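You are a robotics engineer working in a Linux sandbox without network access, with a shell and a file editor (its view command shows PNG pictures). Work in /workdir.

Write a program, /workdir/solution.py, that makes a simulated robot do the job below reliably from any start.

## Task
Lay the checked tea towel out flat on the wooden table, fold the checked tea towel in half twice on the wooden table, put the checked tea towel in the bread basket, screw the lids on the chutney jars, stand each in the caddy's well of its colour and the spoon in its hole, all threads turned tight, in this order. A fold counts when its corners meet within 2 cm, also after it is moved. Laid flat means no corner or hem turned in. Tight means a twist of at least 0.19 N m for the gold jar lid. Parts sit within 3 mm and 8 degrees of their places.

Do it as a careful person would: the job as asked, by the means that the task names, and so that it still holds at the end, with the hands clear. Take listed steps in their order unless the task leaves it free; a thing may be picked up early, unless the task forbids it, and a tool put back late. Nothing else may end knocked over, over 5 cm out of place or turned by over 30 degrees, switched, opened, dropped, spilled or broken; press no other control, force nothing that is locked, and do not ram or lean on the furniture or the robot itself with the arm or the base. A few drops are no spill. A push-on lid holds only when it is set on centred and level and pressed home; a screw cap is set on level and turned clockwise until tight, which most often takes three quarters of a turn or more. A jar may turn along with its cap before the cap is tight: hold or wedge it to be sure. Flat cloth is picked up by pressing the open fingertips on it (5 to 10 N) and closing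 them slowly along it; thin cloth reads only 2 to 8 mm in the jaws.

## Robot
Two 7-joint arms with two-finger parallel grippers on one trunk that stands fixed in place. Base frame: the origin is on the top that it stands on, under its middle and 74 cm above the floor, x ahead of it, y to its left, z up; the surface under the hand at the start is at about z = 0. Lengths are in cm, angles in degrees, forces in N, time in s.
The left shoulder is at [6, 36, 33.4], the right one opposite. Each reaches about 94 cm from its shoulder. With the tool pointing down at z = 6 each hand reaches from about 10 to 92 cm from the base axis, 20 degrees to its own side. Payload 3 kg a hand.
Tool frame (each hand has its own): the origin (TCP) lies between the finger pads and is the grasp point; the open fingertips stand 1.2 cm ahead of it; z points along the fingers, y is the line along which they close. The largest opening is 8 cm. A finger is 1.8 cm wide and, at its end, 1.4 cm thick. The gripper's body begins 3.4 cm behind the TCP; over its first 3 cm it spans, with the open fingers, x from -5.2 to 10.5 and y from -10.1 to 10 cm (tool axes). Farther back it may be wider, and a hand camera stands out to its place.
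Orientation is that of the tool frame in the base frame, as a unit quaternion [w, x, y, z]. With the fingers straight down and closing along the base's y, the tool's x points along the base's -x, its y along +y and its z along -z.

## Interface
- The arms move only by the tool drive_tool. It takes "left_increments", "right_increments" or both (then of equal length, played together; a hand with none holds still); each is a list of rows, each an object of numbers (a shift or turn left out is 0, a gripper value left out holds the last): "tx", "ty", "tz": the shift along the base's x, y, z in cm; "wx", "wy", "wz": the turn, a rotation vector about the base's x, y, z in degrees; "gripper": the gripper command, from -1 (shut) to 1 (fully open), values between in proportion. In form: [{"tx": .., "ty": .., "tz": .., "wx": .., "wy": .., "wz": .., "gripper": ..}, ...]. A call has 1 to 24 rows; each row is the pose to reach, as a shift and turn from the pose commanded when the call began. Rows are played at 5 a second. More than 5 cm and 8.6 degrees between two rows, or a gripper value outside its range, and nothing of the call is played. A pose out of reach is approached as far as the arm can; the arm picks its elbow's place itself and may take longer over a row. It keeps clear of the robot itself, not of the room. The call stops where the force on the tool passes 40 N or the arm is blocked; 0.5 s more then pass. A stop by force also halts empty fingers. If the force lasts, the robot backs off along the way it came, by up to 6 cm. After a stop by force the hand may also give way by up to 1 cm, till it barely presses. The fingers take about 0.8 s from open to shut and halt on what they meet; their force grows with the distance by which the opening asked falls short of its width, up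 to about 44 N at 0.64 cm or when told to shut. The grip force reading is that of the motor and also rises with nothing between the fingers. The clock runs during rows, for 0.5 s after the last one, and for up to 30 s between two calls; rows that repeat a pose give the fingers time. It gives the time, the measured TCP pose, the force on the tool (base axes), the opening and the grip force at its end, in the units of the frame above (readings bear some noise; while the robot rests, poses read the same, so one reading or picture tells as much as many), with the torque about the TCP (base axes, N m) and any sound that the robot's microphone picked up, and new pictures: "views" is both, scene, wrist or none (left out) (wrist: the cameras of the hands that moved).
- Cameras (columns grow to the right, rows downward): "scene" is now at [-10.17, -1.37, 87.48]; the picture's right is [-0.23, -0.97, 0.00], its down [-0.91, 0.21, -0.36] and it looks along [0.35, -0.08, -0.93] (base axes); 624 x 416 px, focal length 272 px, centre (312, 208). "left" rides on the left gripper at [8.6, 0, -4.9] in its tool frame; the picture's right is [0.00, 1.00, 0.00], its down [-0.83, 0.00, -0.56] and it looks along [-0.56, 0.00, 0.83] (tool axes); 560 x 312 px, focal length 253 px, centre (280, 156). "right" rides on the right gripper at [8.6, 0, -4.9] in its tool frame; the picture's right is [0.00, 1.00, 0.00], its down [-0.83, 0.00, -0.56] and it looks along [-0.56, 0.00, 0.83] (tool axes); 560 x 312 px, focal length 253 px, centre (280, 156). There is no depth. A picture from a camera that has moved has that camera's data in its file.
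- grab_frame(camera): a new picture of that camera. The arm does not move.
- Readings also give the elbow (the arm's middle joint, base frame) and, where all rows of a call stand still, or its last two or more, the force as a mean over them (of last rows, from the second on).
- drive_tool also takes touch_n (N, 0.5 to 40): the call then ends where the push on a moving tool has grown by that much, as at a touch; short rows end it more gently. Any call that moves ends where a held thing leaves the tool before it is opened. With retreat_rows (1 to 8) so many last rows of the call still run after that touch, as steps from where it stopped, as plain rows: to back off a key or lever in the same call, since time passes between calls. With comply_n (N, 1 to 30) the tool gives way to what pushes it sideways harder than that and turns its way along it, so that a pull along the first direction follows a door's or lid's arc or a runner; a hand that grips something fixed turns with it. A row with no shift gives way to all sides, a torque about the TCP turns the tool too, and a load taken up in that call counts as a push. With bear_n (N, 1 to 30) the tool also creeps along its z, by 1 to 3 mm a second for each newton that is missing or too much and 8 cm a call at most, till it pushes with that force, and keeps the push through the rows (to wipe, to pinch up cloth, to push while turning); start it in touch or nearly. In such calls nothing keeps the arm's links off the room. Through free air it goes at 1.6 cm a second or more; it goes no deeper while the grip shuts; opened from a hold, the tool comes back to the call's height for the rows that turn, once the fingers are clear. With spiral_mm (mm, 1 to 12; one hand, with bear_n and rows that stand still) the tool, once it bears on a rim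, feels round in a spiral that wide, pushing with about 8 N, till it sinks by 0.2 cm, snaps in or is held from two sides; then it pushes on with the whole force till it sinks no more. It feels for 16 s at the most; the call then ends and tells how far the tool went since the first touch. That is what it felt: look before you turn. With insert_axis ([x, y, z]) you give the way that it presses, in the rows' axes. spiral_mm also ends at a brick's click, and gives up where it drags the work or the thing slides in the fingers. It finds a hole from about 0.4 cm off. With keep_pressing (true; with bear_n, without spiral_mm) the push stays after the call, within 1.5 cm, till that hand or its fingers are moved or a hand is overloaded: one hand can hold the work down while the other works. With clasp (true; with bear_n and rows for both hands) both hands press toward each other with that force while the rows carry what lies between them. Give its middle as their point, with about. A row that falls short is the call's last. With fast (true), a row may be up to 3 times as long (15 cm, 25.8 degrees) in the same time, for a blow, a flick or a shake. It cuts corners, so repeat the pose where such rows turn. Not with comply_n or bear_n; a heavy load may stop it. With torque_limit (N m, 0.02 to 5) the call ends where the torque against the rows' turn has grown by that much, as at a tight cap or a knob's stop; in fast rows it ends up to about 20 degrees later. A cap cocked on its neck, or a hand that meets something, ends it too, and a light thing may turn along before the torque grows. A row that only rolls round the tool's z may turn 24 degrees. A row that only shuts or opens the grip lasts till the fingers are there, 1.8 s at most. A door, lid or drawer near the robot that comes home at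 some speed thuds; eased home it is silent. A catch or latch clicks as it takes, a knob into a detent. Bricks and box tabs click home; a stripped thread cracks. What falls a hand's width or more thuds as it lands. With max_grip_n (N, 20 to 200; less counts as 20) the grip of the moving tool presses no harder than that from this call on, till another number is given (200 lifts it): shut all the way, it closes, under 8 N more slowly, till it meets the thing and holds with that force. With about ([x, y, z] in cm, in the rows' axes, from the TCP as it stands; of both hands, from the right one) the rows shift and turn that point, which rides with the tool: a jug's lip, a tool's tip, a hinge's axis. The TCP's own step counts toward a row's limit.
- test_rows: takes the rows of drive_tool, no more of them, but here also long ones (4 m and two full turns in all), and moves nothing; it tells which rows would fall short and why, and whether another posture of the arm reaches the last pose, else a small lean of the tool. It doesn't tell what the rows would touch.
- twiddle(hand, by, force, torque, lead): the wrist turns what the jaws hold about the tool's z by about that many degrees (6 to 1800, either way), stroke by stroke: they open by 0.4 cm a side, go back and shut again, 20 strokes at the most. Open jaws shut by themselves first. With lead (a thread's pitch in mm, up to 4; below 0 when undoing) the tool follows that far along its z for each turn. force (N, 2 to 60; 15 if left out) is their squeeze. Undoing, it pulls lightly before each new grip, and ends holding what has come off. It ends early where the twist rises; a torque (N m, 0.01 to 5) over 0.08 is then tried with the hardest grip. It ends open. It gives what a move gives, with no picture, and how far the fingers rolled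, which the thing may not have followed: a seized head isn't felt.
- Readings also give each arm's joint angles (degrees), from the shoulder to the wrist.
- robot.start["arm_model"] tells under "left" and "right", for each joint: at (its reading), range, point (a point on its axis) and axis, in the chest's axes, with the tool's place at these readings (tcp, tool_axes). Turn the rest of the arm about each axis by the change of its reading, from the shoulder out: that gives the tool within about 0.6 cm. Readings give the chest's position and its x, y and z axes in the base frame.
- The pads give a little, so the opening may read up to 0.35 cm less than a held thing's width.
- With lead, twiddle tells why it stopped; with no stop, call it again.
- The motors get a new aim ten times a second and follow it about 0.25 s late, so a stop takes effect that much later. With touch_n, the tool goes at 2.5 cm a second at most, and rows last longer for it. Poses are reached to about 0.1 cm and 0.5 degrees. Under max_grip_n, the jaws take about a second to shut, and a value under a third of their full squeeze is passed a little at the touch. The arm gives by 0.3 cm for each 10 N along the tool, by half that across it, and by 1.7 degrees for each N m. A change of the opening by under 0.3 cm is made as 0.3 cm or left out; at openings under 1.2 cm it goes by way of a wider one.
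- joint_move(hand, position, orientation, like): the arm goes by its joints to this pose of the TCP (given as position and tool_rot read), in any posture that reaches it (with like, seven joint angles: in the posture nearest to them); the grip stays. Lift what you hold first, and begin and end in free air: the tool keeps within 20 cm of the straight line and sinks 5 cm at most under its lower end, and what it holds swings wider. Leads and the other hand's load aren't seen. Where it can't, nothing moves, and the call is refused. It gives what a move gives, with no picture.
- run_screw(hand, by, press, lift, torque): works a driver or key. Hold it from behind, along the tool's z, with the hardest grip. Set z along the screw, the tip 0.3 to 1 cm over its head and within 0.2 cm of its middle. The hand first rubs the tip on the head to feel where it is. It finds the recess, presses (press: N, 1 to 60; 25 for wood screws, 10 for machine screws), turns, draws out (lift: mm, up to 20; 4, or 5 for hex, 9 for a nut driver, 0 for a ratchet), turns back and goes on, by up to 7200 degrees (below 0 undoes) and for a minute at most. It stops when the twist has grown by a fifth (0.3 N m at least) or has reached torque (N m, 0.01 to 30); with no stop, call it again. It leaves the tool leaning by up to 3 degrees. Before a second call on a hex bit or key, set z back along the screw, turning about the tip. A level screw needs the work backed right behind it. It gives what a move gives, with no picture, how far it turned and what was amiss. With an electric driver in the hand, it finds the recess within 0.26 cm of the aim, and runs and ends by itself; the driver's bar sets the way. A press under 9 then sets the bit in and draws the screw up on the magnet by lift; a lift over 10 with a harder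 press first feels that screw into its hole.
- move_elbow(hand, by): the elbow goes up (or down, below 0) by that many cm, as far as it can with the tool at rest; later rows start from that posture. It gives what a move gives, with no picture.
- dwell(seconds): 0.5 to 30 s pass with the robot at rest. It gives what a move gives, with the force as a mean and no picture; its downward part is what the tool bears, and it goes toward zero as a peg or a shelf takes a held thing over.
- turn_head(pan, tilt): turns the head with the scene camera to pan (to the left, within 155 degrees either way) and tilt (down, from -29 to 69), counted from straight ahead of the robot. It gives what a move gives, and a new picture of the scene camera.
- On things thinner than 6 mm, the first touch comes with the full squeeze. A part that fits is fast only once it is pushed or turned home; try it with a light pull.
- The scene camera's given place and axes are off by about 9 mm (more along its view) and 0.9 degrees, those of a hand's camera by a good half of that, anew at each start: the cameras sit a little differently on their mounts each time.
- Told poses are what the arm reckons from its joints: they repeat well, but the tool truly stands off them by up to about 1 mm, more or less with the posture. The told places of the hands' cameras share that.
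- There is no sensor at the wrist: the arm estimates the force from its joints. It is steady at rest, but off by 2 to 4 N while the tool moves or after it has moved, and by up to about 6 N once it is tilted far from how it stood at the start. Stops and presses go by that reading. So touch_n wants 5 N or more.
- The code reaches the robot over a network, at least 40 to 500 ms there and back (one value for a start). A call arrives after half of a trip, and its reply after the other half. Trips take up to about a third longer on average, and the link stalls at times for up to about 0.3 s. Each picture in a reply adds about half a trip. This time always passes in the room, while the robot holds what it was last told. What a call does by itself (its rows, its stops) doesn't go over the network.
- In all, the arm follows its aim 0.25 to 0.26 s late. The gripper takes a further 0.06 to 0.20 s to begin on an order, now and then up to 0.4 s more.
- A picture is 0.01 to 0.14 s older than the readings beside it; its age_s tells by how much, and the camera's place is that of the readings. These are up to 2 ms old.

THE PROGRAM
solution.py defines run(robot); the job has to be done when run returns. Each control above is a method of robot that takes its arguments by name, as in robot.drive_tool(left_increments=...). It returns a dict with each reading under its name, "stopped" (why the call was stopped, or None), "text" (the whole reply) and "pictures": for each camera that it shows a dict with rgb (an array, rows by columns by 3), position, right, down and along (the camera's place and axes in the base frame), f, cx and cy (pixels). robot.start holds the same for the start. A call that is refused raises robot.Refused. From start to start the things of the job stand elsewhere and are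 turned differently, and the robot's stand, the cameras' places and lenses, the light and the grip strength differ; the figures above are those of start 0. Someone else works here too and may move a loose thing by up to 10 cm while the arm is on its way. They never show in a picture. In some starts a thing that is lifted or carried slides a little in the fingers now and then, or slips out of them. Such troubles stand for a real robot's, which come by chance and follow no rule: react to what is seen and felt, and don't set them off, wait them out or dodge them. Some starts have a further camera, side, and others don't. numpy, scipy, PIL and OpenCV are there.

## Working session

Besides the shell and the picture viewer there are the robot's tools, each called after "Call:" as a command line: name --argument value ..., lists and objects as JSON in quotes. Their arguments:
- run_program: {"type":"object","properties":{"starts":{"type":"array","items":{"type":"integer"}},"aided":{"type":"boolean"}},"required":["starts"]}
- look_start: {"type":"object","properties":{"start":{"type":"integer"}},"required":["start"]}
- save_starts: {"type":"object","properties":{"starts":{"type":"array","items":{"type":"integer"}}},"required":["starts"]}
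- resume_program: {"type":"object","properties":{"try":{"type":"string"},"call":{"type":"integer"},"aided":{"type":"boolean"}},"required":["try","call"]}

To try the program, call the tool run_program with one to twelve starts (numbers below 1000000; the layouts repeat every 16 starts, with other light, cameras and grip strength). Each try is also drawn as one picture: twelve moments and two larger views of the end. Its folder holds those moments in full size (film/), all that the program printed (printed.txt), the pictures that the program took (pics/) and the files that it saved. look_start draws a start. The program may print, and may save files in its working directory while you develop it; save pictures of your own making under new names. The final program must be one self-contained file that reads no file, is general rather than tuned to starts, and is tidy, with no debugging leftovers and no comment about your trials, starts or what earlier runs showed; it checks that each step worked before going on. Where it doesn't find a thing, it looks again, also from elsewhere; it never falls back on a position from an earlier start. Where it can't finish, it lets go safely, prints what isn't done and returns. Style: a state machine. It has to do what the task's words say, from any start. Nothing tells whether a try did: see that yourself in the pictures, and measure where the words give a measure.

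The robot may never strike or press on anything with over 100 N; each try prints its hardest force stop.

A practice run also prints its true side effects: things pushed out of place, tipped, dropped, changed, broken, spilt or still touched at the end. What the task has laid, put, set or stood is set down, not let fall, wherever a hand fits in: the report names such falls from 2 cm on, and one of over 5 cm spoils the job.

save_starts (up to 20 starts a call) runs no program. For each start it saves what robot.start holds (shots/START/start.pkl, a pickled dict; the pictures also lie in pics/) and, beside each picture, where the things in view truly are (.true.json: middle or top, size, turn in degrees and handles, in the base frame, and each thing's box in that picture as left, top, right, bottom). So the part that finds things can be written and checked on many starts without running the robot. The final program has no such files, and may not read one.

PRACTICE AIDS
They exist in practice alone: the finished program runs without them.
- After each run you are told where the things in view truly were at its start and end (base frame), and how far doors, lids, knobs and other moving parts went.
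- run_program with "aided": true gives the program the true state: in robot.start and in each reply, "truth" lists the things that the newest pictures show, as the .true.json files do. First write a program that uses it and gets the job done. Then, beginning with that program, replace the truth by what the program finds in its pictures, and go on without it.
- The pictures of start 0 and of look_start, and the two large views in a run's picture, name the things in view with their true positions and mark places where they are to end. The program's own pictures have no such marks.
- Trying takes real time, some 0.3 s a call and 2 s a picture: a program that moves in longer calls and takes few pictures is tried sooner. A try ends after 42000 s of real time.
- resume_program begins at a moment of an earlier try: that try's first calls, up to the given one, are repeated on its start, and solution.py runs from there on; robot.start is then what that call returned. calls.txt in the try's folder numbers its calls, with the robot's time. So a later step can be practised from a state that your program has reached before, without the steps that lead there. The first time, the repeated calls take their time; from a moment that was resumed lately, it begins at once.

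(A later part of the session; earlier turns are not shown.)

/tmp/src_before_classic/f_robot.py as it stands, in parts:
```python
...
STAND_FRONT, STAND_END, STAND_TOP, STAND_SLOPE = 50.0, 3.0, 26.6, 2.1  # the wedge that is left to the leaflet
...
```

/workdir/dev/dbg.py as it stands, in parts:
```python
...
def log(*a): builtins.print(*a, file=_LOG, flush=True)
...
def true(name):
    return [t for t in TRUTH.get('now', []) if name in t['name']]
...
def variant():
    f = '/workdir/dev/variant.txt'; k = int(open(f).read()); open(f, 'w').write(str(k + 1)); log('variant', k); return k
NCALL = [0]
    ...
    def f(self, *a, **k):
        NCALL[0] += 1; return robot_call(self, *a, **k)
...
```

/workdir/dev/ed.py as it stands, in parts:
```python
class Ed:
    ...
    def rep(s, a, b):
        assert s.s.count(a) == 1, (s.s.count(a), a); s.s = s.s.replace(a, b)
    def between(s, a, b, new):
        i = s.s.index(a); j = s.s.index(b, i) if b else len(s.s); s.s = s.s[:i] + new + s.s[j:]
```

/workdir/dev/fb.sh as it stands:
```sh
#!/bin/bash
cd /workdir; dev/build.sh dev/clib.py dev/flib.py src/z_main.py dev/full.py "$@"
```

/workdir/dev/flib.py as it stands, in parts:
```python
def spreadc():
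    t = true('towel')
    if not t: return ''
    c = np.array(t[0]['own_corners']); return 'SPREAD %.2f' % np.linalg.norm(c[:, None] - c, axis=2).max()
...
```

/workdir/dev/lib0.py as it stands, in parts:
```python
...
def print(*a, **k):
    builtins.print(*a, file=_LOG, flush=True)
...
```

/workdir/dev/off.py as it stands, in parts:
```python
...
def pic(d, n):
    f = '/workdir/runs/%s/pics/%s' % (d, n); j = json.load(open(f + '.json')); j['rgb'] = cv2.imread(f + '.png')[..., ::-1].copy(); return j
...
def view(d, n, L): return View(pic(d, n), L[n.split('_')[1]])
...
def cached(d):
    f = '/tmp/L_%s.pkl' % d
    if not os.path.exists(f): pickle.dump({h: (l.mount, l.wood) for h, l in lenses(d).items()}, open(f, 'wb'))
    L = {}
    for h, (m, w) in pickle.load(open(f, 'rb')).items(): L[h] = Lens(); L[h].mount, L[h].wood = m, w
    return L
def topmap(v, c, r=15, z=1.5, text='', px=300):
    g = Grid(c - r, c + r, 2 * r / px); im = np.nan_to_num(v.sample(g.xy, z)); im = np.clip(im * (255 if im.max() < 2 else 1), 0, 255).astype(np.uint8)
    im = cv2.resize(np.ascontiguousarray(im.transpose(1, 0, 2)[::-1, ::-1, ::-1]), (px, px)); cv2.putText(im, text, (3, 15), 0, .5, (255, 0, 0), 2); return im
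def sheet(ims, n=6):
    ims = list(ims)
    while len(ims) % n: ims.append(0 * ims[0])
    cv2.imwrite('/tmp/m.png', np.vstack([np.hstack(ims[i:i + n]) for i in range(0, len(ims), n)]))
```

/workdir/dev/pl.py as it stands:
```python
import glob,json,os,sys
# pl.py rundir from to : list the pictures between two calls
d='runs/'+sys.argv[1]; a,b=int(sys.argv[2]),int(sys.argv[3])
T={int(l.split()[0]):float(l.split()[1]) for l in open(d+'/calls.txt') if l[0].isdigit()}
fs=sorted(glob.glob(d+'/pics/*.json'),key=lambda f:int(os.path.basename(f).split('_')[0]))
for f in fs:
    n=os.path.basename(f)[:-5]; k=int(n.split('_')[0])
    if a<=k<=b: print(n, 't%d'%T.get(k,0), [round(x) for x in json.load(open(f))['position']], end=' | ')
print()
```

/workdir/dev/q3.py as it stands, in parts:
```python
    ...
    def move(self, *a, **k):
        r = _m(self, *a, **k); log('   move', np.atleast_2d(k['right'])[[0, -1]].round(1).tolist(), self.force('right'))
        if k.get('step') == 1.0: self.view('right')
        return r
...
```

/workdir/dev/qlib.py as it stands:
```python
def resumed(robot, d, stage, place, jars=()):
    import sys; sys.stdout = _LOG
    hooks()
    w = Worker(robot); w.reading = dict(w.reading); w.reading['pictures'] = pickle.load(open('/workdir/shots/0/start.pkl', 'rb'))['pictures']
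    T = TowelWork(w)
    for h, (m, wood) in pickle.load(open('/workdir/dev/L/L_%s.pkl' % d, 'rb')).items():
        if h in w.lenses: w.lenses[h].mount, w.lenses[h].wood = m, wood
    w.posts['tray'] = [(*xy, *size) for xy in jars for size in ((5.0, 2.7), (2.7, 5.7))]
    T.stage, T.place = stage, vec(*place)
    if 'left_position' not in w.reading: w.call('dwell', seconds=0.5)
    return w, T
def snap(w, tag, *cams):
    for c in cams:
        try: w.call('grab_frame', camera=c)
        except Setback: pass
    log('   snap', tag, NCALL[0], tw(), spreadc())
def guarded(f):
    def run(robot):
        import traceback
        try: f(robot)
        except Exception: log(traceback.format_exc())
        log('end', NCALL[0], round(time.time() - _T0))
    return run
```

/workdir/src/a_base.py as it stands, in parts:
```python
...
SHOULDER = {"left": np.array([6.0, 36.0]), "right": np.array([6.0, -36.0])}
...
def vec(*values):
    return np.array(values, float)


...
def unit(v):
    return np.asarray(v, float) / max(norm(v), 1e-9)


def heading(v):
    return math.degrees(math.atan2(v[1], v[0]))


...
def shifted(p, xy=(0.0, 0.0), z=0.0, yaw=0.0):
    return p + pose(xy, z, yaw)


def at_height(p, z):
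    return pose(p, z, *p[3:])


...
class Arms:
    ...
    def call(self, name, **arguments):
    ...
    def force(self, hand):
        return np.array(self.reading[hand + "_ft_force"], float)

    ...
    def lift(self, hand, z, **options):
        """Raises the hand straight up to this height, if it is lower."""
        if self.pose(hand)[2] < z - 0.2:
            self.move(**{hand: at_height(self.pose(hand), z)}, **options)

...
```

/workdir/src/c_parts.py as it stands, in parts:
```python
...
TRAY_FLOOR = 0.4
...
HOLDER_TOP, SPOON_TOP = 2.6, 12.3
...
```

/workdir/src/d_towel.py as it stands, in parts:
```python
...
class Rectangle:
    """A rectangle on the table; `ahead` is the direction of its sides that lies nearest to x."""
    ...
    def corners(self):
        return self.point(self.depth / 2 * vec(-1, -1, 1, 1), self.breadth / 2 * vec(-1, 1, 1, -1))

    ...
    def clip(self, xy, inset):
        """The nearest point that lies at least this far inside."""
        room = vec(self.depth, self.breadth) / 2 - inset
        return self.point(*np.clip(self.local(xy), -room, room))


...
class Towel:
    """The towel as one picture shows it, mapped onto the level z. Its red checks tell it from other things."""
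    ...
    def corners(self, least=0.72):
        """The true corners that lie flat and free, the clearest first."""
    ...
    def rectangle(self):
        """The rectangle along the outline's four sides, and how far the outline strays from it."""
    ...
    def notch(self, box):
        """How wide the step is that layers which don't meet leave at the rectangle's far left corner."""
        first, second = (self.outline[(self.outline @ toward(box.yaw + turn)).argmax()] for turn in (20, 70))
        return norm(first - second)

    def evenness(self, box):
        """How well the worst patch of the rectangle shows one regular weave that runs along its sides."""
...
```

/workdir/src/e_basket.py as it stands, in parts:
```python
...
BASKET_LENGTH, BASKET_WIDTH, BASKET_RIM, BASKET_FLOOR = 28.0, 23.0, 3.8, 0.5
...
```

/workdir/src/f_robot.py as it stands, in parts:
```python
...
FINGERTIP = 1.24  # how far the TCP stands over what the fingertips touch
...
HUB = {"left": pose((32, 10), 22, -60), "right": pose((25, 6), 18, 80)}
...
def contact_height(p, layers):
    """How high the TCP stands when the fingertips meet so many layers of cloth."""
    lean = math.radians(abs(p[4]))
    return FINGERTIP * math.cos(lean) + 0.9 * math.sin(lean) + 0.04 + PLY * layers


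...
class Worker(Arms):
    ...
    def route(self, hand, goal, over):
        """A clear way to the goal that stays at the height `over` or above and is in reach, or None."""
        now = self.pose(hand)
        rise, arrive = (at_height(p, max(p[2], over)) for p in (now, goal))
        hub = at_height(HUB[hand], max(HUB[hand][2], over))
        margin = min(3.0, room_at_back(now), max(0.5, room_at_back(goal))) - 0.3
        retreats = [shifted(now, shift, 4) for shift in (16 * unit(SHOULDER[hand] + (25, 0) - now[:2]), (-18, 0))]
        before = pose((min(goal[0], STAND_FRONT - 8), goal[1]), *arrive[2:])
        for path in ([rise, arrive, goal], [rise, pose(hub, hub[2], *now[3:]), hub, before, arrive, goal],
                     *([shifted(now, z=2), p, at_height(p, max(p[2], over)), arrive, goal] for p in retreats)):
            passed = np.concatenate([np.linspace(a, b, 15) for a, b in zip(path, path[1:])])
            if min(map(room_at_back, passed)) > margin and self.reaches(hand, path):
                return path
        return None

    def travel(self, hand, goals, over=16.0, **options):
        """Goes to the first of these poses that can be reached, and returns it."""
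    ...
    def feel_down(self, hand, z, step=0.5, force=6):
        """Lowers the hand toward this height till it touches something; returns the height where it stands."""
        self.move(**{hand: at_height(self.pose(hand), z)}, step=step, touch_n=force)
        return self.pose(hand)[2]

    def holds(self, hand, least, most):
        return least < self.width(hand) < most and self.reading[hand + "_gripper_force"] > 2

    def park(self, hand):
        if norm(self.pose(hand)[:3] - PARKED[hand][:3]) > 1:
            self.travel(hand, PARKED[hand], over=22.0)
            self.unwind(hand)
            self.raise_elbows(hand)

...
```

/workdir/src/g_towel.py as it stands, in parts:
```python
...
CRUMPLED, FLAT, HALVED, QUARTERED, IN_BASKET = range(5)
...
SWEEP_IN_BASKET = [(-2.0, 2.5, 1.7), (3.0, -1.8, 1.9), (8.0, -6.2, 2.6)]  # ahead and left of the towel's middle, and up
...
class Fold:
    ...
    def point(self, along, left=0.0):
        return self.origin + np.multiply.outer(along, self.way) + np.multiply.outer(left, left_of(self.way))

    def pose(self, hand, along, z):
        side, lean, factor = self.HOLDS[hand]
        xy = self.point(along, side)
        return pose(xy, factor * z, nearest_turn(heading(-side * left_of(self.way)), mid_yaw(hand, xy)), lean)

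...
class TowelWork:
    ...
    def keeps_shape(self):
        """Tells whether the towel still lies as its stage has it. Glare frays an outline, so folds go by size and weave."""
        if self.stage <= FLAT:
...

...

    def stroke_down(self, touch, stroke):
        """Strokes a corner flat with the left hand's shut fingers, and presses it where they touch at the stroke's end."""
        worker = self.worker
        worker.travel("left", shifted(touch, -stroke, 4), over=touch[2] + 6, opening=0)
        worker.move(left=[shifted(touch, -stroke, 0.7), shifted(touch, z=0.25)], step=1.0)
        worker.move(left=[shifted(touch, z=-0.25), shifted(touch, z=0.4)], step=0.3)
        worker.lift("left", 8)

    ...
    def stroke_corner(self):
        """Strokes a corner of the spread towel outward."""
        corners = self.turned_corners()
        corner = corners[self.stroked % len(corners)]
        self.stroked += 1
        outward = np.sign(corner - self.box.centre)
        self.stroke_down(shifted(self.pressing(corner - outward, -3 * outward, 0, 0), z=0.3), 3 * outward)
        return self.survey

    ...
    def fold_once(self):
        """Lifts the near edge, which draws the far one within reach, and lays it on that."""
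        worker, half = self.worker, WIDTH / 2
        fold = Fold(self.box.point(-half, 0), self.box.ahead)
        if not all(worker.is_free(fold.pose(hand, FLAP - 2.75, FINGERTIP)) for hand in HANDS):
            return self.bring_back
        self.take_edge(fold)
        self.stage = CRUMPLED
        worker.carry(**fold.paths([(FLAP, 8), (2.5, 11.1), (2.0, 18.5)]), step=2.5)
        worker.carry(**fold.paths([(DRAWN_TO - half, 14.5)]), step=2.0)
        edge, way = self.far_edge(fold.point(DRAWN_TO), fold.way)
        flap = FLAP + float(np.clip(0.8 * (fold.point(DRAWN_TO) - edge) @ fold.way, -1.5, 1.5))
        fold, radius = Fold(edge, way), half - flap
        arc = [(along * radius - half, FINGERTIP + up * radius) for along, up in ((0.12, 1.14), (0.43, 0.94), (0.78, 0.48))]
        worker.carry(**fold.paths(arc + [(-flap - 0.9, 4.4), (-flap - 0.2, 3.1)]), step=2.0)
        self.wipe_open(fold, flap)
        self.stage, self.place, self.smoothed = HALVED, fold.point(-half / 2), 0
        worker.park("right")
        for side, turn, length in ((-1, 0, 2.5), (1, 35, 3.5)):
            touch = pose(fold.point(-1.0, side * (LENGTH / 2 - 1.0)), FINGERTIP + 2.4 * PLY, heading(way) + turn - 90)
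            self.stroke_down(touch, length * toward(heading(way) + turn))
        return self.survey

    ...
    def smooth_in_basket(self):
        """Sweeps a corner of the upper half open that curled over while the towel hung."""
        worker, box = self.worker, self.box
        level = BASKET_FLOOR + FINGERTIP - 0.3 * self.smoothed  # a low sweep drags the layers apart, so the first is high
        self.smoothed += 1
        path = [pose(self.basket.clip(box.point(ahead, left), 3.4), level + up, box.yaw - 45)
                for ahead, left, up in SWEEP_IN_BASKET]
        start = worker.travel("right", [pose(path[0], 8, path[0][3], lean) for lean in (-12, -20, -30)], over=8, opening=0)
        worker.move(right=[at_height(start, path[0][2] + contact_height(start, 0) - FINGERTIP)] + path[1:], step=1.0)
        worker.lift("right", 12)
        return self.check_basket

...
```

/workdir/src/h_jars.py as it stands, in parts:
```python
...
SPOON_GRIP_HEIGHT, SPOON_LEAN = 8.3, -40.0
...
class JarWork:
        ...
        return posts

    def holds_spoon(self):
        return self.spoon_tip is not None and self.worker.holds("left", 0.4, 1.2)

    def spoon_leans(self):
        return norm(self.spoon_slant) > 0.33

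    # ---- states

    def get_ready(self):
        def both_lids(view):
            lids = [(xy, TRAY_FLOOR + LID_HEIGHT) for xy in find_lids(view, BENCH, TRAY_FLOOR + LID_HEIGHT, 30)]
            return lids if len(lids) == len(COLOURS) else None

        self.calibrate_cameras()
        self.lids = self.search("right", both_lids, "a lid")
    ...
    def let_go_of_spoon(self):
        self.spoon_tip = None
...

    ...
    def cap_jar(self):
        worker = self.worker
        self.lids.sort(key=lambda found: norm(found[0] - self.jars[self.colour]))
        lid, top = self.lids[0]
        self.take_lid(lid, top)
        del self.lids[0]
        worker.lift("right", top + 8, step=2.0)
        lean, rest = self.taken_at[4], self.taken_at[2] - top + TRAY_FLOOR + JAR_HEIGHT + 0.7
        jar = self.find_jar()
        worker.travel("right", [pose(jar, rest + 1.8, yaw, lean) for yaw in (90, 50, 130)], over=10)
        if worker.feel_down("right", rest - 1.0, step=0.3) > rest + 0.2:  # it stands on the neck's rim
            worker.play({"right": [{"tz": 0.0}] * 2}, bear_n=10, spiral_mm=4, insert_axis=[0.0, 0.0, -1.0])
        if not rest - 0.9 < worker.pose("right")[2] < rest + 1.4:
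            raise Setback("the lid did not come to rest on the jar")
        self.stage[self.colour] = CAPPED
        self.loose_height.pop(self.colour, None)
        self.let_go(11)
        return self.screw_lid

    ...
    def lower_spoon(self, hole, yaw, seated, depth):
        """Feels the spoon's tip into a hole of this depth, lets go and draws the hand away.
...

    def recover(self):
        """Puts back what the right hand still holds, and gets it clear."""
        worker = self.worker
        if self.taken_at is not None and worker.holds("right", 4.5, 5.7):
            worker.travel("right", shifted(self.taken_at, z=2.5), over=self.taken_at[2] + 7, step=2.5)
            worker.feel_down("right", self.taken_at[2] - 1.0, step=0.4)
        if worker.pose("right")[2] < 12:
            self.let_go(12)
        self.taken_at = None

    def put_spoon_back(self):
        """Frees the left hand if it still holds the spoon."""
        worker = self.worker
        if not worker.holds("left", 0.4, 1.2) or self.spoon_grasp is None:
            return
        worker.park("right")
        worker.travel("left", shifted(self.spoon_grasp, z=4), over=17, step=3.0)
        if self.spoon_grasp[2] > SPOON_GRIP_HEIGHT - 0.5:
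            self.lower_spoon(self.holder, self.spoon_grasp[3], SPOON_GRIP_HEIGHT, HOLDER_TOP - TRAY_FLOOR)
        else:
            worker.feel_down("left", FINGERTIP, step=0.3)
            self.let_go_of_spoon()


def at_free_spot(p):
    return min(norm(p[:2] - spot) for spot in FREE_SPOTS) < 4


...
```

View /tmp/m.png

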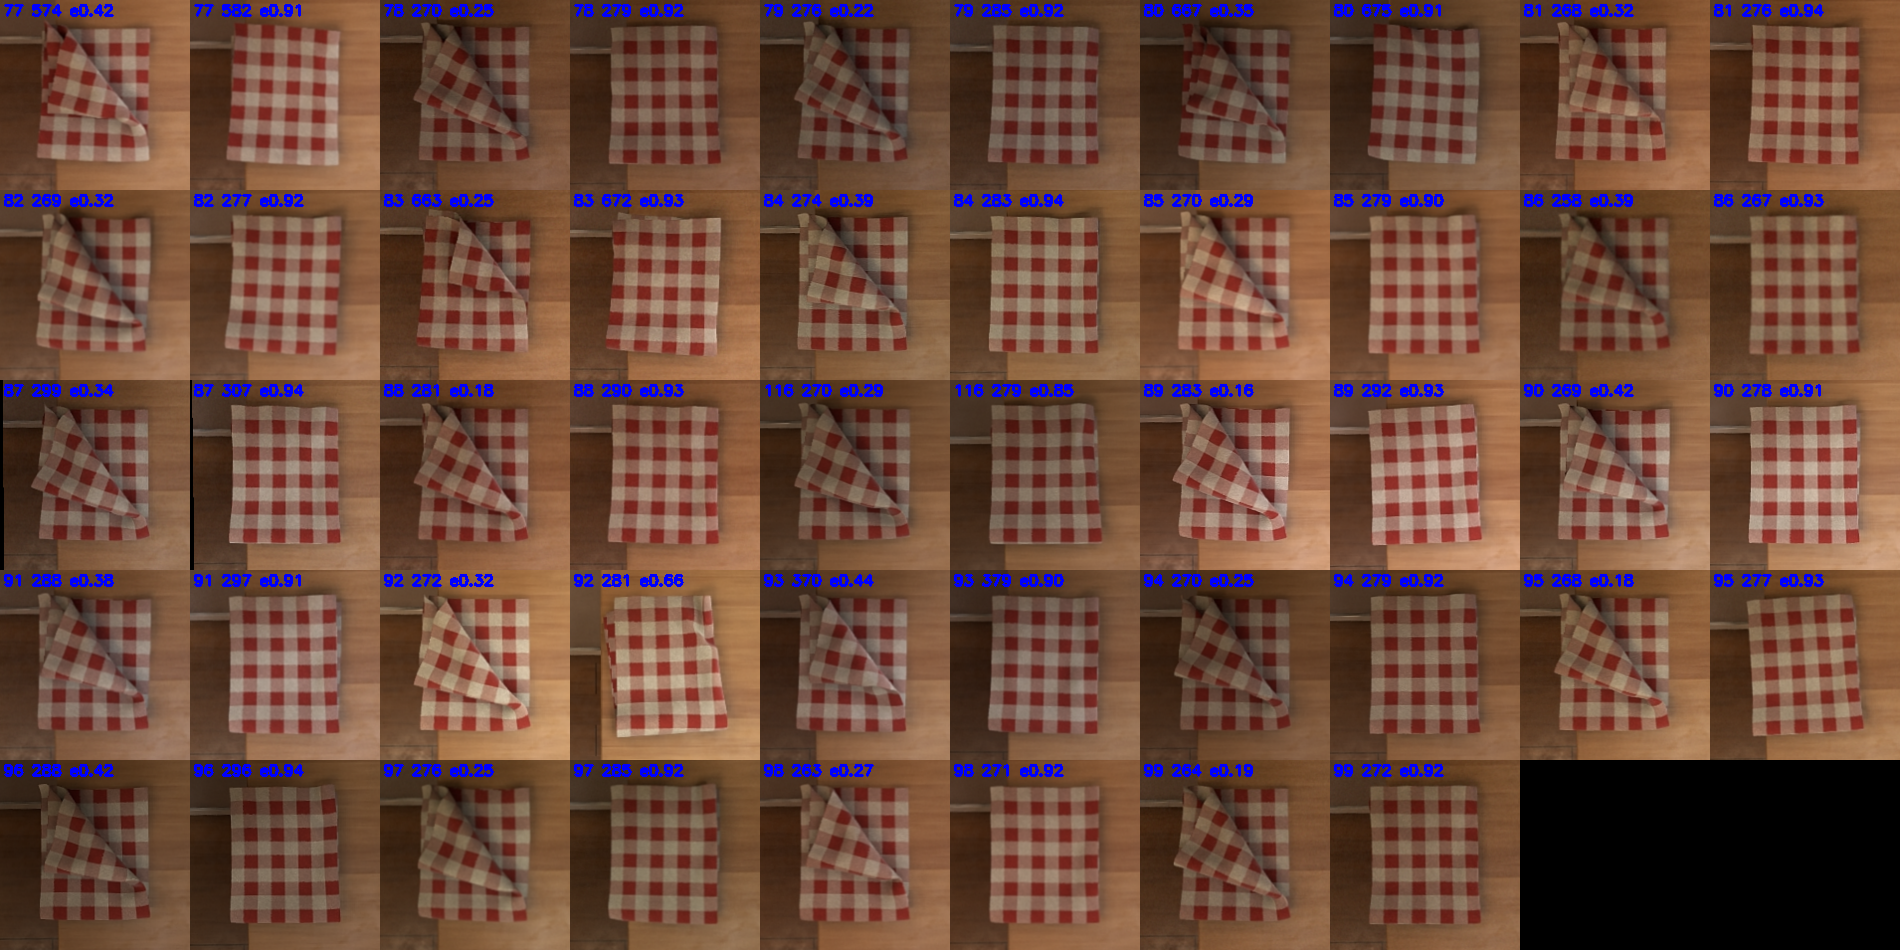

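```bash
cd /workdir; python3 dev/pl.py 208_start92 555 615; python3 dev/pl.py 208_start99 285 400;  python3 dev/pl.py 208_start99 680 722; sed -n 285,345p runs/208_start99/calls.txt | tr '\n' ';'
```

```text
562_left t1223 [55, 45, 36] | 572_right t1239 [25, -55, 42] | 586_right t1260 [11, -66, 37] | 594_right t1277 [23, -56, 42] | 597_right t1282 [22, 10, 36] | 603_left t1298 [22, 10, 36] | 606_left t1305 [18, 8, 26] | 612_left t1316 [19, 14, 25] | 
289_left t517 [56, 45, 36] | 299_right t527 [25, -55, 42] | 314_right t554 [9, -65, 37] | 323_right t562 [21, -57, 42] | 336_right t569 [22, -58, 42] | 340_right t574 [21, -57, 42] | 343_right t577 [14, -73, 18] | 354_right t585 [22, -58, 42] | 361_left t592 [50, 29, 47] | 364_left t596 [31, 5, 38] | 375_left t621 [23, -19, 38] | 381_right t633 [35, -55, 42] | 387_left t661 [23, 32, 47] | 393_right t670 [22, -58, 42] | 400_left t680 [50, 29, 47] | 
685_left t1257 [56, 45, 36] | 694_right t1268 [21, -57, 42] | 709_right t1289 [9, -65, 37] | 717_right t1305 [22, -57, 42] | 720_right t1311 [22, 10, 36] | 
285 512.2 s drive_tool;286 513.1 s drive_tool;287 513.9 s drive_tool;288 515.0 s drive_tool;289 517.0 s drive_tool;290 517.0 s test_rows;291 521.1 s drive_tool;292 522.6 s move_elbow;293 522.6 s test_rows;294 524.8 s drive_tool;295 524.8 s grab_frame;296 525.5 s test_rows;297 526.6 s drive_tool;298 526.7 s grab_frame;299 527.6 s test_rows;300 532.4 s drive_tool;301 532.4 s grab_frame;302 536.6 s drive_tool;303 539.3 s drive_tool;304 542.3 s drive_tool;305 543.2 s drive_tool;306 548.0 s drive_tool;307 548.7 s drive_tool;308 549.5 s drive_tool;309 550.2 s drive_tool;310 550.3 s test_rows;311 552.8 s drive_tool;312 552.9 s grab_frame;313 553.0 s test_rows;314 554.9 s drive_tool;315 556.7 s move_elbow;316 556.8 s test_rows;317 558.8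 s drive_tool;318 558.8 s grab_frame;319 558.9 s test_rows;320 561.8 s drive_tool;321 561.9 s grab_frame;322 562.0 s test_rows;323 562.0 s test_rows;324 562.1 s test_rows;325 562.2 s test_rows;326 562.2 s test_rows;327 562.3 s test_rows;328 562.4 s test_rows;329 562.4 s test_rows;330 562.5 s test_rows;331 564.8 s drive_tool;332 564.8 s grab_frame;333 565.0 s test_rows;334 568.9 s drive_tool;335 569.7 s move_elbow;336 569.8 s test_rows;337 571.8 s drive_tool;338 571.8 s grab_frame;339 571.9 s test_rows;340 574.6 s drive_tool;341 575.5 s move_elbow;342 575.5 s test_rows;343 577.6 s drive_tool;344 577.7 s grab_frame;345 577.8 s test_rows;
```

```bash
cd /workdir; cat > /tmp/a.py <<'EOF'
exec(open('/workdir/dev/off.py').read())
ims=[]
for d,n in [('208_start92','562_left'),('208_start92','594_right'),('208_start99','323_right'),('208_start99','336_right'),('208_start99','717_right')]:
    L=cached(d); v=view(d,n,L); c=vec(*pic(d,n)['position'][:2]); T=Towel(v,c,z=1.5 if 'right' in n else .3); box,s=T.rectangle()
    ims.append(topmap(v,box.centre,14,1.5,'%s %s e%.2f n%.1f'%(d[-2:],n[:3],T.evenness(box),T.notch(box)),380))
sheet(ims,5)
EOF
python3 /tmp/a.py; grep -n "class Towel" -A150 src/d_towel.py | grep -n "def " 
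```

```text
4:60-    def __init__(self, view, near, reach=32.0, z=0.15, last_row=FINGER_ROW):
28:84-    def cloth_around(self, spots, red, yellow, seen):
45:101-    def corners(self, least=0.72):
54:110-    def inward_at(self, xy, radius):
58:114-    def fit_corner(self, guess):
75:131-    def edge_end(self, corner, side):
86:142-    def tip(self, direction):
93:149-    def continuity(self, corner):
104:160-    def long_side(self, corner):
109:165-    def rectangle(self):
126:182-    def notch(self, box):
131:187-    def evenness(self, box):
142:198-def fit_end(outline, end, way, breadth):
```

View /tmp/m.png

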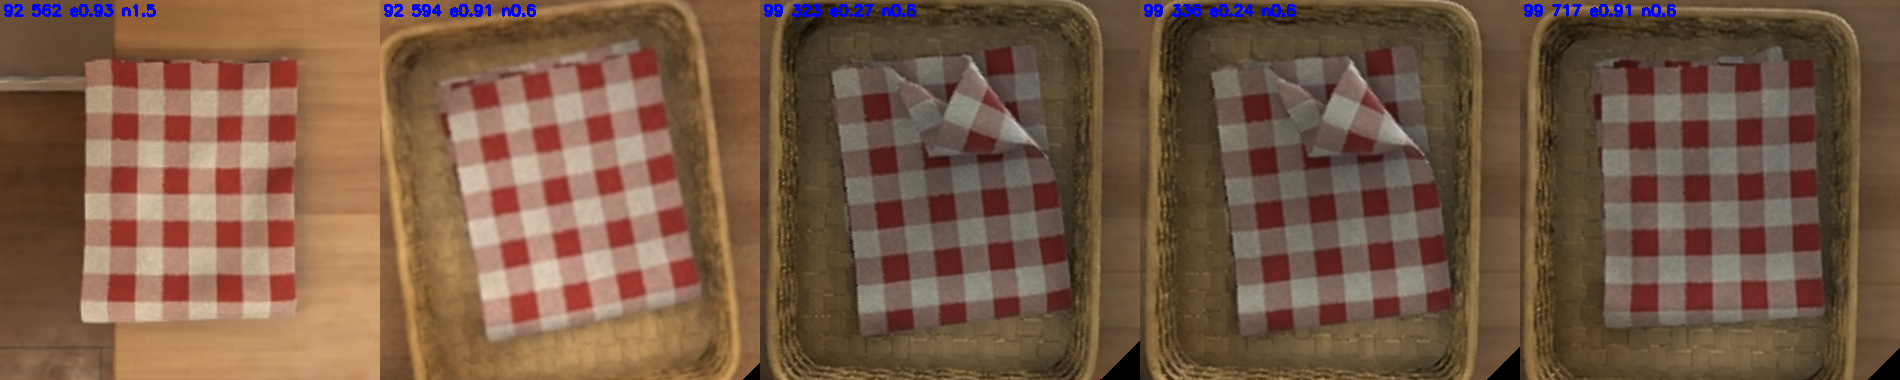

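```bash
cd /workdir; sed -n 505,562p runs/208_start92/calls.txt | sed 's/ s / /; s/drive_tool/d/; s/test_rows/t/' | tr '\n' ';'; cat dev/ed.py; grep -n "def true\|def variant\|def log" -A6 dev/dbg.py | head -60
```

```text
505 1110.5 d;506 1110.8 grab_frame;507 1116.6 d;508 1118.0 d;509 1121.5 d;510 1125.5 d;511 1126.7 d;512 1130.5 d;513 1130.7 t;514 1132.9 d;515 1133.2 grab_frame;516 1133.9 t;517 1138.5 d;518 1145.5 d;519 1148.1 d;520 1151.8 d;521 1153.0 d;522 1154.6 d;523 1156.9 d;524 1157.2 t;525 1160.8 d;526 1163.2 move_elbow;527 1168.0 d;528 1170.2 dwell;529 1170.5 grab_frame;530 1175.4 d;531 1177.0 d;532 1178.3 d;533 1179.3 d;534 1179.5 t;535 1185.1 d;536 1185.4 grab_frame;537 1186.2 t;538 1190.4 d;539 1190.7 grab_frame;540 1191.3 t;541 1195.4 d;542 1196.5 move_elbow;543 1196.8 t;544 1199.9 d;545 1200.2 grab_frame;546 1200.8 t;547 1203.9 d;548 1204.2 grab_frame;549 1205.9 d;550 1208.7 d;551 1210.2 d;552 1211.8 d;553 1213.5 d;554 1213.8 grab_frame;555 1219.5 d;556 1220.6 d;557 1221.7 move_elbow;558 1222.8 move_elbow;559 1223.0 t;560 1223.3 t;561 1223.6 t;562 1223.9 t;class Ed:
    def __init__(s, p): s.p = '/workdir/' + p; s.s = open(s.p).read()
    def __enter__(s): return s
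    def __exit__(s, t, *a):
        if t is None: open(s.p, 'w').write(s.s)
    def rep(s, a, b):
        assert s.s.count(a) == 1, (s.s.count(a), a); s.s = s.s.replace(a, b)
    def between(s, a, b, new):
        i = s.s.index(a); j = s.s.index(b, i) if b else len(s.s); s.s = s.s[:i] + new + s.s[j:]
6:def log(*a): builtins.print(*a, file=_LOG, flush=True)
7-np.set_printoptions(precision=2, suppress=True, linewidth=200)
8-TRUTH = {}
9-_T0 = time.time()
10-_call = Arms.call
11-def _traced(self, name, **kw):
12-    out = _call(self, name, **kw)
--
17:def true(name):
18-    return [t for t in TRUTH.get('now', []) if name in t['name']]
19-def st(a, h, tag):
20-    L = a.reading; log(tag, 't', L['time_s'], a.pose(h), 'F', L[h + '_ft_force'], 'Tz', L[h + '_torque'][2], 'w', L[h + '_width'], 'g', L[h + '_gripper_force'], 'j', [round(x) for x in L[h + '_joint angles']])
21:def variant():
22-    f = '/workdir/dev/variant.txt'; k = int(open(f).read()); open(f, 'w').write(str(k + 1)); log('variant', k); return k
23-NCALL = [0]
24-def _count(robot_call):
25-    def f(self, *a, **k):
26-        NCALL[0] += 1; return robot_call(self, *a, **k)
27-    return f
```

```bash
cd /workdir; cat > /tmp/a.py <<'EOF'
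exec(open('/workdir/dev/off.py').read())
ims=[]
for d,n in [('208_start99',k+'_right') for k in ('336','340','354','393')]:
    L=cached(d); v=view(d,n,L); c=vec(*pic(d,n)['position'][:2])
    ims.append(topmap(v,c,18,1.5,n,380))
sheet(ims,4)
EOF
python3 /tmp/a.py; sed -n 296,375p runs/208_start99/calls.txt | sed 's/ s / /; s/drive_tool/d/; s/test_rows/t/' | tr '\n' ';'
```

```text
296 525.5 t;297 526.6 d;298 526.7 grab_frame;299 527.6 t;300 532.4 d;301 532.4 grab_frame;302 536.6 d;303 539.3 d;304 542.3 d;305 543.2 d;306 548.0 d;307 548.7 d;308 549.5 d;309 550.2 d;310 550.3 t;311 552.8 d;312 552.9 grab_frame;313 553.0 t;314 554.9 d;315 556.7 move_elbow;316 556.8 t;317 558.8 d;318 558.8 grab_frame;319 558.9 t;320 561.8 d;321 561.9 grab_frame;322 562.0 t;323 562.0 t;324 562.1 t;325 562.2 t;326 562.2 t;327 562.3 t;328 562.4 t;329 562.4 t;330 562.5 t;331 564.8 d;332 564.8 grab_frame;333 565.0 t;334 568.9 d;335 569.7 move_elbow;336 569.8 t;337 571.8 d;338 571.8 grab_frame;339 571.9 t;340 574.6 d;341 575.5 move_elbow;342 575.5 t;343 577.6 d;344 577.7 grab_frame;345 577.8 t;346 580.0 d;347 580.8 move_elbow;348 580.9 t;349 582.8 d;350 582.9 grab_frame;351 583.0 t;352 585.0 d;353 585.8 move_elbow;354 585.9 t;355 587.8 d;356 587.9 grab_frame;357 588.0 t;358 590.9 d;359 590.9 grab_frame;360 591.7 d;361 592.5 d;362 592.5 t;363 595.5 d;364 596.3 move_elbow;365 601.8 d;366 604.0 d;367 605.1 d;368 606.1 d;369 606.1 t;370 611.6 d;371 612.9 d;372 618.2 joint_move;373 619.1 move_elbow;374 619.2 t;375 621.1 d;
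```

View /tmp/m.png

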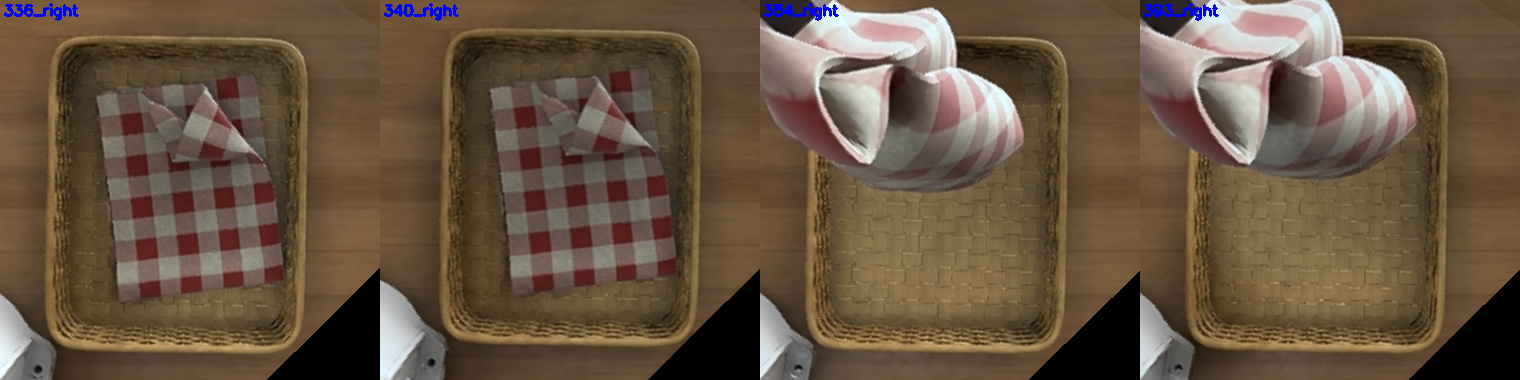

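```bash
cd /workdir; cat > /tmp/e.py <<'EOF'
import sys; sys.path.insert(0,'dev')
from ed import Ed
with Ed('src/f_robot.py') as e:
    e.rep('''        before = pose((min(goal[0], STAND_FRONT - 8), goal[1]), *arrive[2:])
        for path in ([rise, arrive, goal], [rise, pose(hub, hub[2], *now[3:]), hub, before, arrive, goal],
                     *([shifted(now, z=2), p, at_height(p, max(p[2], over)), arrive, goal] for p in retreats)):
''','''        before = pose((min(goal[0], STAND_FRONT - 8), goal[1]), *arrive[2:])
        free = at_height(now, max(now[2], 8.0))  # over all that stands on the table
        for path in ([rise, arrive, goal], [rise, pose(hub, hub[2], *now[3:]), hub, before, arrive, goal],
                     *([first, p, at_height(p, max(p[2], over)), arrive, goal]
                       for first in (shifted(now, z=2), free) for p in retreats)):
''')
with Ed('src/h_jars.py') as e:
    e.rep('''        worker.lift("right", top + 8, step=2.0)
''','''        outward = 4 * unit(HUB["right"][:2] - lid)  # straight above the lid the wrist may meet the other arm
        worker.move(right=[shifted(self.taken_at, z=5.5), shifted(self.taken_at, outward, 8)], step=2.0)
''')
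    e.between('    def put_spoon_back(self):','\n\ndef at_free_spot','''    def put_spoon_back(self):
        """Frees the left hand if it still holds the spoon: into its holder if that can be done, else onto the table."""
        worker = self.worker
        if self.holds_spoon() and self.spoon_lean == SPOON_LEAN:
            with contextlib.suppress(Setback):
                worker.park("right")
                worker.travel("left", shifted(self.spoon_grasp, z=4), over=17, step=3.0)
                self.lower_spoon(self.holder, self.spoon_grasp[3], SPOON_GRIP_HEIGHT, HOLDER_TOP - TRAY_FLOOR)
        if self.spoon_grasp is not None and worker.holds("left", 0.4, 1.2):
            level = 32.0 if self.spoon_grasp[2] > SPOON_GRIP_HEIGHT - 0.5 else self.spoon_grasp[4]
            worker.travel("left", pose((50, 30), 9, -20, level), over=17, step=3.0)
            worker.feel_down("left", FINGERTIP, step=0.3)
            self.let_go_of_spoon()
''')
with Ed('src/g_towel.py') as e:
    e.between('    def stroke_down(self, touch, stroke):','    # ---- states','''    def stroke_down(self, hand, touch, stroke):
        """Strokes a corner flat with the shut fingers, and presses it where they touch at the stroke's end."""
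        worker = self.worker
        worker.travel(hand, shifted(touch, -stroke, 4), over=touch[2] + 6, opening=0)
        worker.move(**{hand: [shifted(touch, -stroke, 0.7), shifted(touch, z=0.25)]}, step=1.0)
        worker.move(**{hand: [shifted(touch, z=-0.25), shifted(touch, z=0.4)]}, step=0.3)
        worker.lift(hand, 8)

''')
    e.rep('self.stroke_down(shifted(self.pressing','self.stroke_down("left", shifted(self.pressing')
    e.rep('self.stroke_down(touch, length','self.stroke_down("left", touch, length')
    e.between('        level = BASKET_FLOOR + FINGERTIP - 0.3','    def recover(self):','''        hand = pose(box.centre, 0, heading(box.centre - SHOULDER["right"]), -22)  # so near the shoulder it has to lean
        level = BASKET_FLOOR + contact_height(hand, 0) - 0.3 * self.smoothed  # a low sweep drags the layers apart
        self.smoothed += 1
        path = [pose(self.basket.clip(box.point(ahead, left), 3.4), level + up, *hand[3:]) for ahead, left, up in SWEEP_IN_BASKET]
        with contextlib.suppress(OutOfReach):
            worker.travel("right", at_height(path[0], 8), over=8, opening=0)
            worker.move(right=path, step=1.0)
            worker.lift("right", 12)
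        return self.check_basket

''')
EOF
python3 /tmp/e.py; cp /tmp/L_208_start92.pkl /tmp/L_208_start99.pkl dev/L/
cat > dev/u2.py <<'EOF'
def cs(w, tag, cam='right'):
    w.call('grab_frame', camera=cam); t = true('towel')
    if t: log('  ', tag, str(t[0]['own_corners']).replace(' ', ''), spreadc(), 'F', w.force('right')[2], 'call', NCALL[0])
@guarded
def run(robot):
    w, T = resumed(robot, '208_start92', QUARTERED, (55.5, 45.2))
    w.view('left'); T.towel = Towel(w.view('left'), T.place); log(T.keeps_shape(), T.box.centre); cs(w, 'table', 'left')
    state = T.take_corners
    while state: state = state()
    box = T.box; out = unit(box.ahead + box.left); corner = box.corners()[2]; log('corner', corner)
    hand = pose(corner - 1.4 * out, 0, heading(corner - SHOULDER['right']) - 15, -15)
    touch = at_height(hand, BASKET_FLOOR + contact_height(hand, 4))
    w.travel('right', shifted(touch, -3 * out, 5), over=9, opening=0); cs(w, 'before')
    T.stroke_down('right', touch, 3 * out); cs(w, 'stroked')
    w.move(right=shifted(touch, z=0.5), step=1.5); w.move(right=shifted(touch, z=-0.5), step=.3); w.call('dwell', seconds=5); cs(w, 'pressing'); w.lift('right', 7); cs(w, 'pressed')
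    w.call('dwell', seconds=5); cs(w, 'later')
EOF
dev/fb.sh dev/qlib.py dev/u2.py
```

```text
(no output)
```

Call:
resume_program --try "208_start92" --call 506 --aided true

```text
start 92: the program ran to its end; ended at 1215 s after 54 calls; force stops 1, the hardest at 50 N; side effects: none; picture: runs/210_start92/film.png
truly, at the start (base frame, cm): checked tea towel middle [22.6, -24.2, 1.8], its own corners [[19.6, -16.6, 0.1], [14.1, -22.2, 2.0], [29.0, -35.4, 0.3], [36.9, -20.6, 0.1]], 31% lying open; wooden table top [36.9, -26.2, 0.0], turned -90.0 degrees; bread basket top [22.8, -56.3, 0.5], turned -83.0 degrees; wooden caddy middle [22.7, 3.1, 1.2], turned -76.0 degrees; cilantro chutney jar middle [31.1, 17.5, 3.0], turned -90.0 degrees; tomato chutney jar middle [23.3, 17.5, 3.0], turned -90.0 degrees; chutney spoon middle [19.4, 14.3, 6.3], turned -90.0 degrees; gold jar lid middle [15.5, 17.5, 1.1], turned -90.0 degrees; gold jar lid middle [7.7, 17.5, 1.1], turned -90.0 degrees; leaflet middle [65.8, -21.2, 13.3], turned -92.0 degrees; bread basket middle [22.8, -56.3, 2.0], turned -83.0 degrees
truly, at the end (base frame, cm): checked tea towel middle [24.4, -57.0, 1.1], its own corners [[32.1, -48.4, 1.7], [30.9, -48.2, 2.6], [32.7, -47.8, 0.7], [32.0, -47.3, 0.6]], 26% lying open; wooden table top [36.9, -26.2, 0.0], turned -90.0 degrees; bread basket top [22.8, -56.3, 0.5], turned -83.0 degrees; wooden caddy middle [22.7, 3.1, 1.2], turned -76.0 degrees; cilantro chutney jar middle [31.1, 17.5, 3.0], turned -90.0 degrees; tomato chutney jar middle [23.3, 17.5, 3.0], turned -90.0 degrees; chutney spoon middle [19.4, 14.3, 6.3], turned -90.0 degrees; gold jar lid middle [15.5, 17.5, 1.1], turned -90.0 degrees; gold jar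 lid middle [7.7, 17.5, 1.1], turned -90.0 degrees; bread basket middle [22.8, -56.3, 2.0], turned -83.0 degrees; leaflet middle [65.8, -21.2, 13.3], turned -92.0 degrees
```

```bash
cd /workdir; cat runs/210_start92/log.txt | cut -c1-400
```

```text
True [55.56 45.19]
   table [[65.2,52.2,0.9],[64.7,52.7,1.9],[65.1,52.8,-0.7],[64.7,53.0,-0.9]] SPREAD 2.82 F 0.9 call 3
take_corners  1110.8 call 3
   grip left 0.47
   shut c2 [65.1 53.1  0.7] 3:(-0.4,0.5,0.1) 0:(0.2,-0.8,0.1) 1:(0.1,-0.1,0.3) SPREAD 1.43 mid [55.9, 45.6, 0.4] w 0.47 2.70 call 9
hand_over  1131.2 call 10
   basket (array([ 22.75, -56.25]), 7) ([22.8, -56.3], 7.0)
   grip right 0.53
   shut c2 [ 37.2 -14.1  30.8] 3:(-0.4,0.5,0.0) 0:(0.2,-0.7,-0.4) 1:(-0.2,-0.2,-0.2) SPREAD 1.40 mid [37.5, -14.8, 18.6] w 0.43 0.53 call 20
   given c2 [ 38.1 -13.8  30.7] 3:(-0.1,0.6,-0.1) 0:(-0.9,-1.0,-0.3) 1:(-2.4,-1.3,-0.8) SPREAD 3.06 mid [37.6, -14.8, 18.6] w 3.04 0.53 call 26
put_in_basket  1167.1 call 26
   basket (array([ 23.25, -56.  ]), 7) ([22.8, -56.3], 7.0)
   free c2 [ 32.5 -47.8   0.7] 3:(-0.6,0.4,-0.1) 0:(-0.5,-0.6,1.1) 1:(-1.7,-0.3,2.1) SPREAD 2.72 mid [24.3, -57.0, 1.1] w 3.04 3.04 call 34
check_basket  1183.8 call 34
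   basket (array([ 23. , -56.5]), 7) ([22.8, -56.3], 7.0)
   BASKET [ 23.  -56.5] 7 open 0.26 top 2.7 [[32.0,-48.4,1.8],[30.8,-48.1,2.7],[32.5,-47.8,0.7],[31.9,-47.4,0.6]] SPREAD 2.64
corner [ 32.07 -47.43]
   before [[32.0,-48.4,1.8],[30.8,-48.1,2.7],[32.5,-47.8,0.7],[31.9,-47.4,0.6]] SPREAD 2.64 F 2.9 call 40
   stroked [[32.0,-48.3,1.8],[30.8,-48.0,2.8],[32.6,-47.7,0.7],[31.9,-47.2,0.6]] SPREAD 2.78 F 1.4 call 46
  STOP 1207.1 stopped (right hand): the force on the tool passed its limit at 50 N (the readings are from after the stop); the commanded pose is now the m
   pressing [[32.2,-48.3,0.8],[31.3,-47.9,0.9],[32.7,-47.8,0.6],[32.0,-47.3,0.6]] SPREAD 1.44 F 5.9 call 50
   pressed [[32.1,-48.4,1.7],[30.9,-48.2,2.6],[32.7,-47.8,0.7],[32.0,-47.3,0.6]] SPREAD 2.65 F -0.5 call 52
   later [[32.1,-48.4,1.7],[30.9,-48.2,2.6],[32.7,-47.8,0.7],[32.0,-47.3,0.6]] SPREAD 2.65 F -0.1 call 54
end 54 2953
```

```bash
cd /workdir
cat > dev/u2.py <<'EOF'
def cs(w, tag, cam='right'):
    w.call('grab_frame', camera=cam); t = true('towel')
    if t: log('  ', tag, str(t[0]['own_corners']).replace(' ', ''), spreadc(), 'F', w.force('right')[2], 'call', NCALL[0])
@guarded
def run(robot):
    w, T = resumed(robot, '208_start92', QUARTERED, (55.5, 45.2))
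    T.towel = Towel(w.view('left'), T.place); T.keeps_shape()
    aim = [(9.3, 6.9), (8.9, 6.3), (9.9, 7.4)][variant()]
    _p = Rectangle.point
    Rectangle.point = lambda s, a, b: _p(s, *aim) if np.ndim(a) == 0 and np.ndim(b) == 0 and (a, b) == (7.0, 3.7) else _p(s, a, b)
    state = T.take_corners
    while state: state = state()
EOF
echo 0 > dev/variant.txt; dev/fb.sh dev/qlib.py dev/u2.py; grep -n "class Rectangle" -A22 src/d_towel.py | head -40
```

```text
16:class Rectangle:
17-    """A rectangle on the table; `ahead` is the direction of its sides that lies nearest to x."""
18-
19-    def __init__(self, centre, yaw, depth, breadth):
20-        self.centre, self.yaw, self.depth, self.breadth = centre, yaw, depth, breadth
21-        self.ahead, self.left = toward(yaw), toward(yaw + 90)
22-
23-    def point(self, ahead, left):
24-        return self.centre + np.multiply.outer(ahead, self.ahead) + np.multiply.outer(left, self.left)
25-
26-    def corners(self):
27-        return self.point(self.depth / 2 * vec(-1, -1, 1, 1), self.breadth / 2 * vec(-1, 1, 1, -1))
28-
29-    def local(self, xy):
30-        return (xy - self.centre) @ np.array([self.ahead, self.left]).T
31-
32-    def contains(self, xy, margin=0.0):
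33-        return bool((np.abs(self.local(xy)) < vec(self.depth, self.breadth) / 2 + margin).all())
34-
35-    def clip(self, xy, inset):
36-        """The nearest point that lies at least this far inside."""
37-        room = vec(self.depth, self.breadth) / 2 - inset
38-        return self.point(*np.clip(self.local(xy), -room, room))
```

Call:
resume_program --try "208_start92" --call 506 --aided true

```text
start 92: the program ran to its end; ended at 1189 s after 35 calls; force stops 0; side effects: none; picture: runs/211_start92/film.png
truly, at the start (base frame, cm): checked tea towel middle [22.6, -24.2, 1.8], its own corners [[19.6, -16.6, 0.1], [14.1, -22.2, 2.0], [29.0, -35.4, 0.3], [36.9, -20.6, 0.1]], 31% lying open; wooden table top [36.9, -26.2, 0.0], turned -90.0 degrees; bread basket top [22.8, -56.3, 0.5], turned -83.0 degrees; wooden caddy middle [22.7, 3.1, 1.2], turned -76.0 degrees; cilantro chutney jar middle [31.1, 17.5, 3.0], turned -90.0 degrees; tomato chutney jar middle [23.3, 17.5, 3.0], turned -90.0 degrees; chutney spoon middle [19.4, 14.3, 6.3], turned -90.0 degrees; gold jar lid middle [15.5, 17.5, 1.1], turned -90.0 degrees; gold jar lid middle [7.7, 17.5, 1.1], turned -90.0 degrees; leaflet middle [65.8, -21.2, 13.3], turned -92.0 degrees; bread basket middle [22.8, -56.3, 2.0], turned -83.0 degrees
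truly, at the end (base frame, cm): checked tea towel middle [26.2, -53.4, 1.3], its own corners [[33.6, -45.5, 3.3], [32.0, -45.2, 3.9], [34.4, -44.5, 1.6], [34.0, -44.4, 2.1]], 25% lying open; wooden table top [36.9, -26.2, 0.0], turned -90.0 degrees; bread basket top [22.8, -56.3, 0.5], turned -83.0 degrees; wooden caddy middle [22.7, 3.1, 1.2], turned -76.0 degrees; cilantro chutney jar middle [31.1, 17.5, 3.0], turned -90.0 degrees; tomato chutney jar middle [23.3, 17.5, 3.0], turned -90.0 degrees; chutney spoon middle [19.4, 14.3, 6.3], turned -90.0 degrees; gold jar lid middle [15.5, 17.5, 1.1], turned -90.0 degrees; gold jar lid middle [7.7, 17.5, 1.1], turned -90.0 degrees; bread basket middle [22.8, -56.3, 2.0], turned -83.0 degrees
```

```bash
cd /workdir; sed -n 215,250p runs/208_start92/calls.txt | sed 's/ s / /; s/drive_tool/d/; s/test_rows/t/' | tr '\n' ';'; echo; echo; sed -n 268,290p runs/208_start99/calls.txt | sed 's/ s / /; s/drive_tool/d/; s/test_rows/t/' | tr '\n' ';'; echo; python3 - <<'EOF'
import glob,os
for d,want in (('208_start92','272_left'),('208_start99','323_right')):
    fs=sorted((os.path.basename(f)[:-4] for f in glob.glob('/workdir/runs/%s/pics/*.png'%d)),key=lambda n:int(n.split('_')[0]))
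    fs=[f for f in fs if int(f.split('_')[0])>0]
    g=[l.split()[:2] for l in open('/workdir/runs/%s/calls.txt'%d) if 'grab_frame' in l]
    print(len(fs),len(g),g[fs.index(want)])
EOF
```

```text
215 411.8 d;216 412.1 t;217 414.5 d;218 414.7 grab_frame;219 420.5 d;220 426.1 d;221 427.3 d;222 430.2 d;223 438.4 d;224 439.6 d;225 445.1 d;226 447.9 d;227 449.5 d;228 454.7 d;229 455.0 t;230 460.6 d;231 462.0 d;232 462.2 grab_frame;233 462.7 t;234 466.7 d;235 472.3 d;236 473.8 d;237 475.4 d;238 475.6 t;239 479.2 d;240 479.4 grab_frame;241 479.9 t;242 483.7 d;243 489.3 d;244 490.9 d;245 492.4 d;246 492.7 t;247 498.3 d;248 500.4 d;249 500.7 grab_frame;250 501.2 t;

268 481.6 d;269 481.6 t;270 485.0 d;271 486.2 move_elbow;272 490.9 d;273 493.0 dwell;274 493.1 grab_frame;275 497.6 d;276 499.0 d;277 500.0 d;278 500.7 d;279 500.8 t;280 506.1 d;281 506.9 d;282 506.9 grab_frame;283 507.5 t;284 511.0 d;285 512.2 d;286 513.1 d;287 513.9 d;288 515.0 d;289 517.0 d;290 517.0 t;
93 93 ['232', '462.2']
96 96 ['282', '506.9']
```

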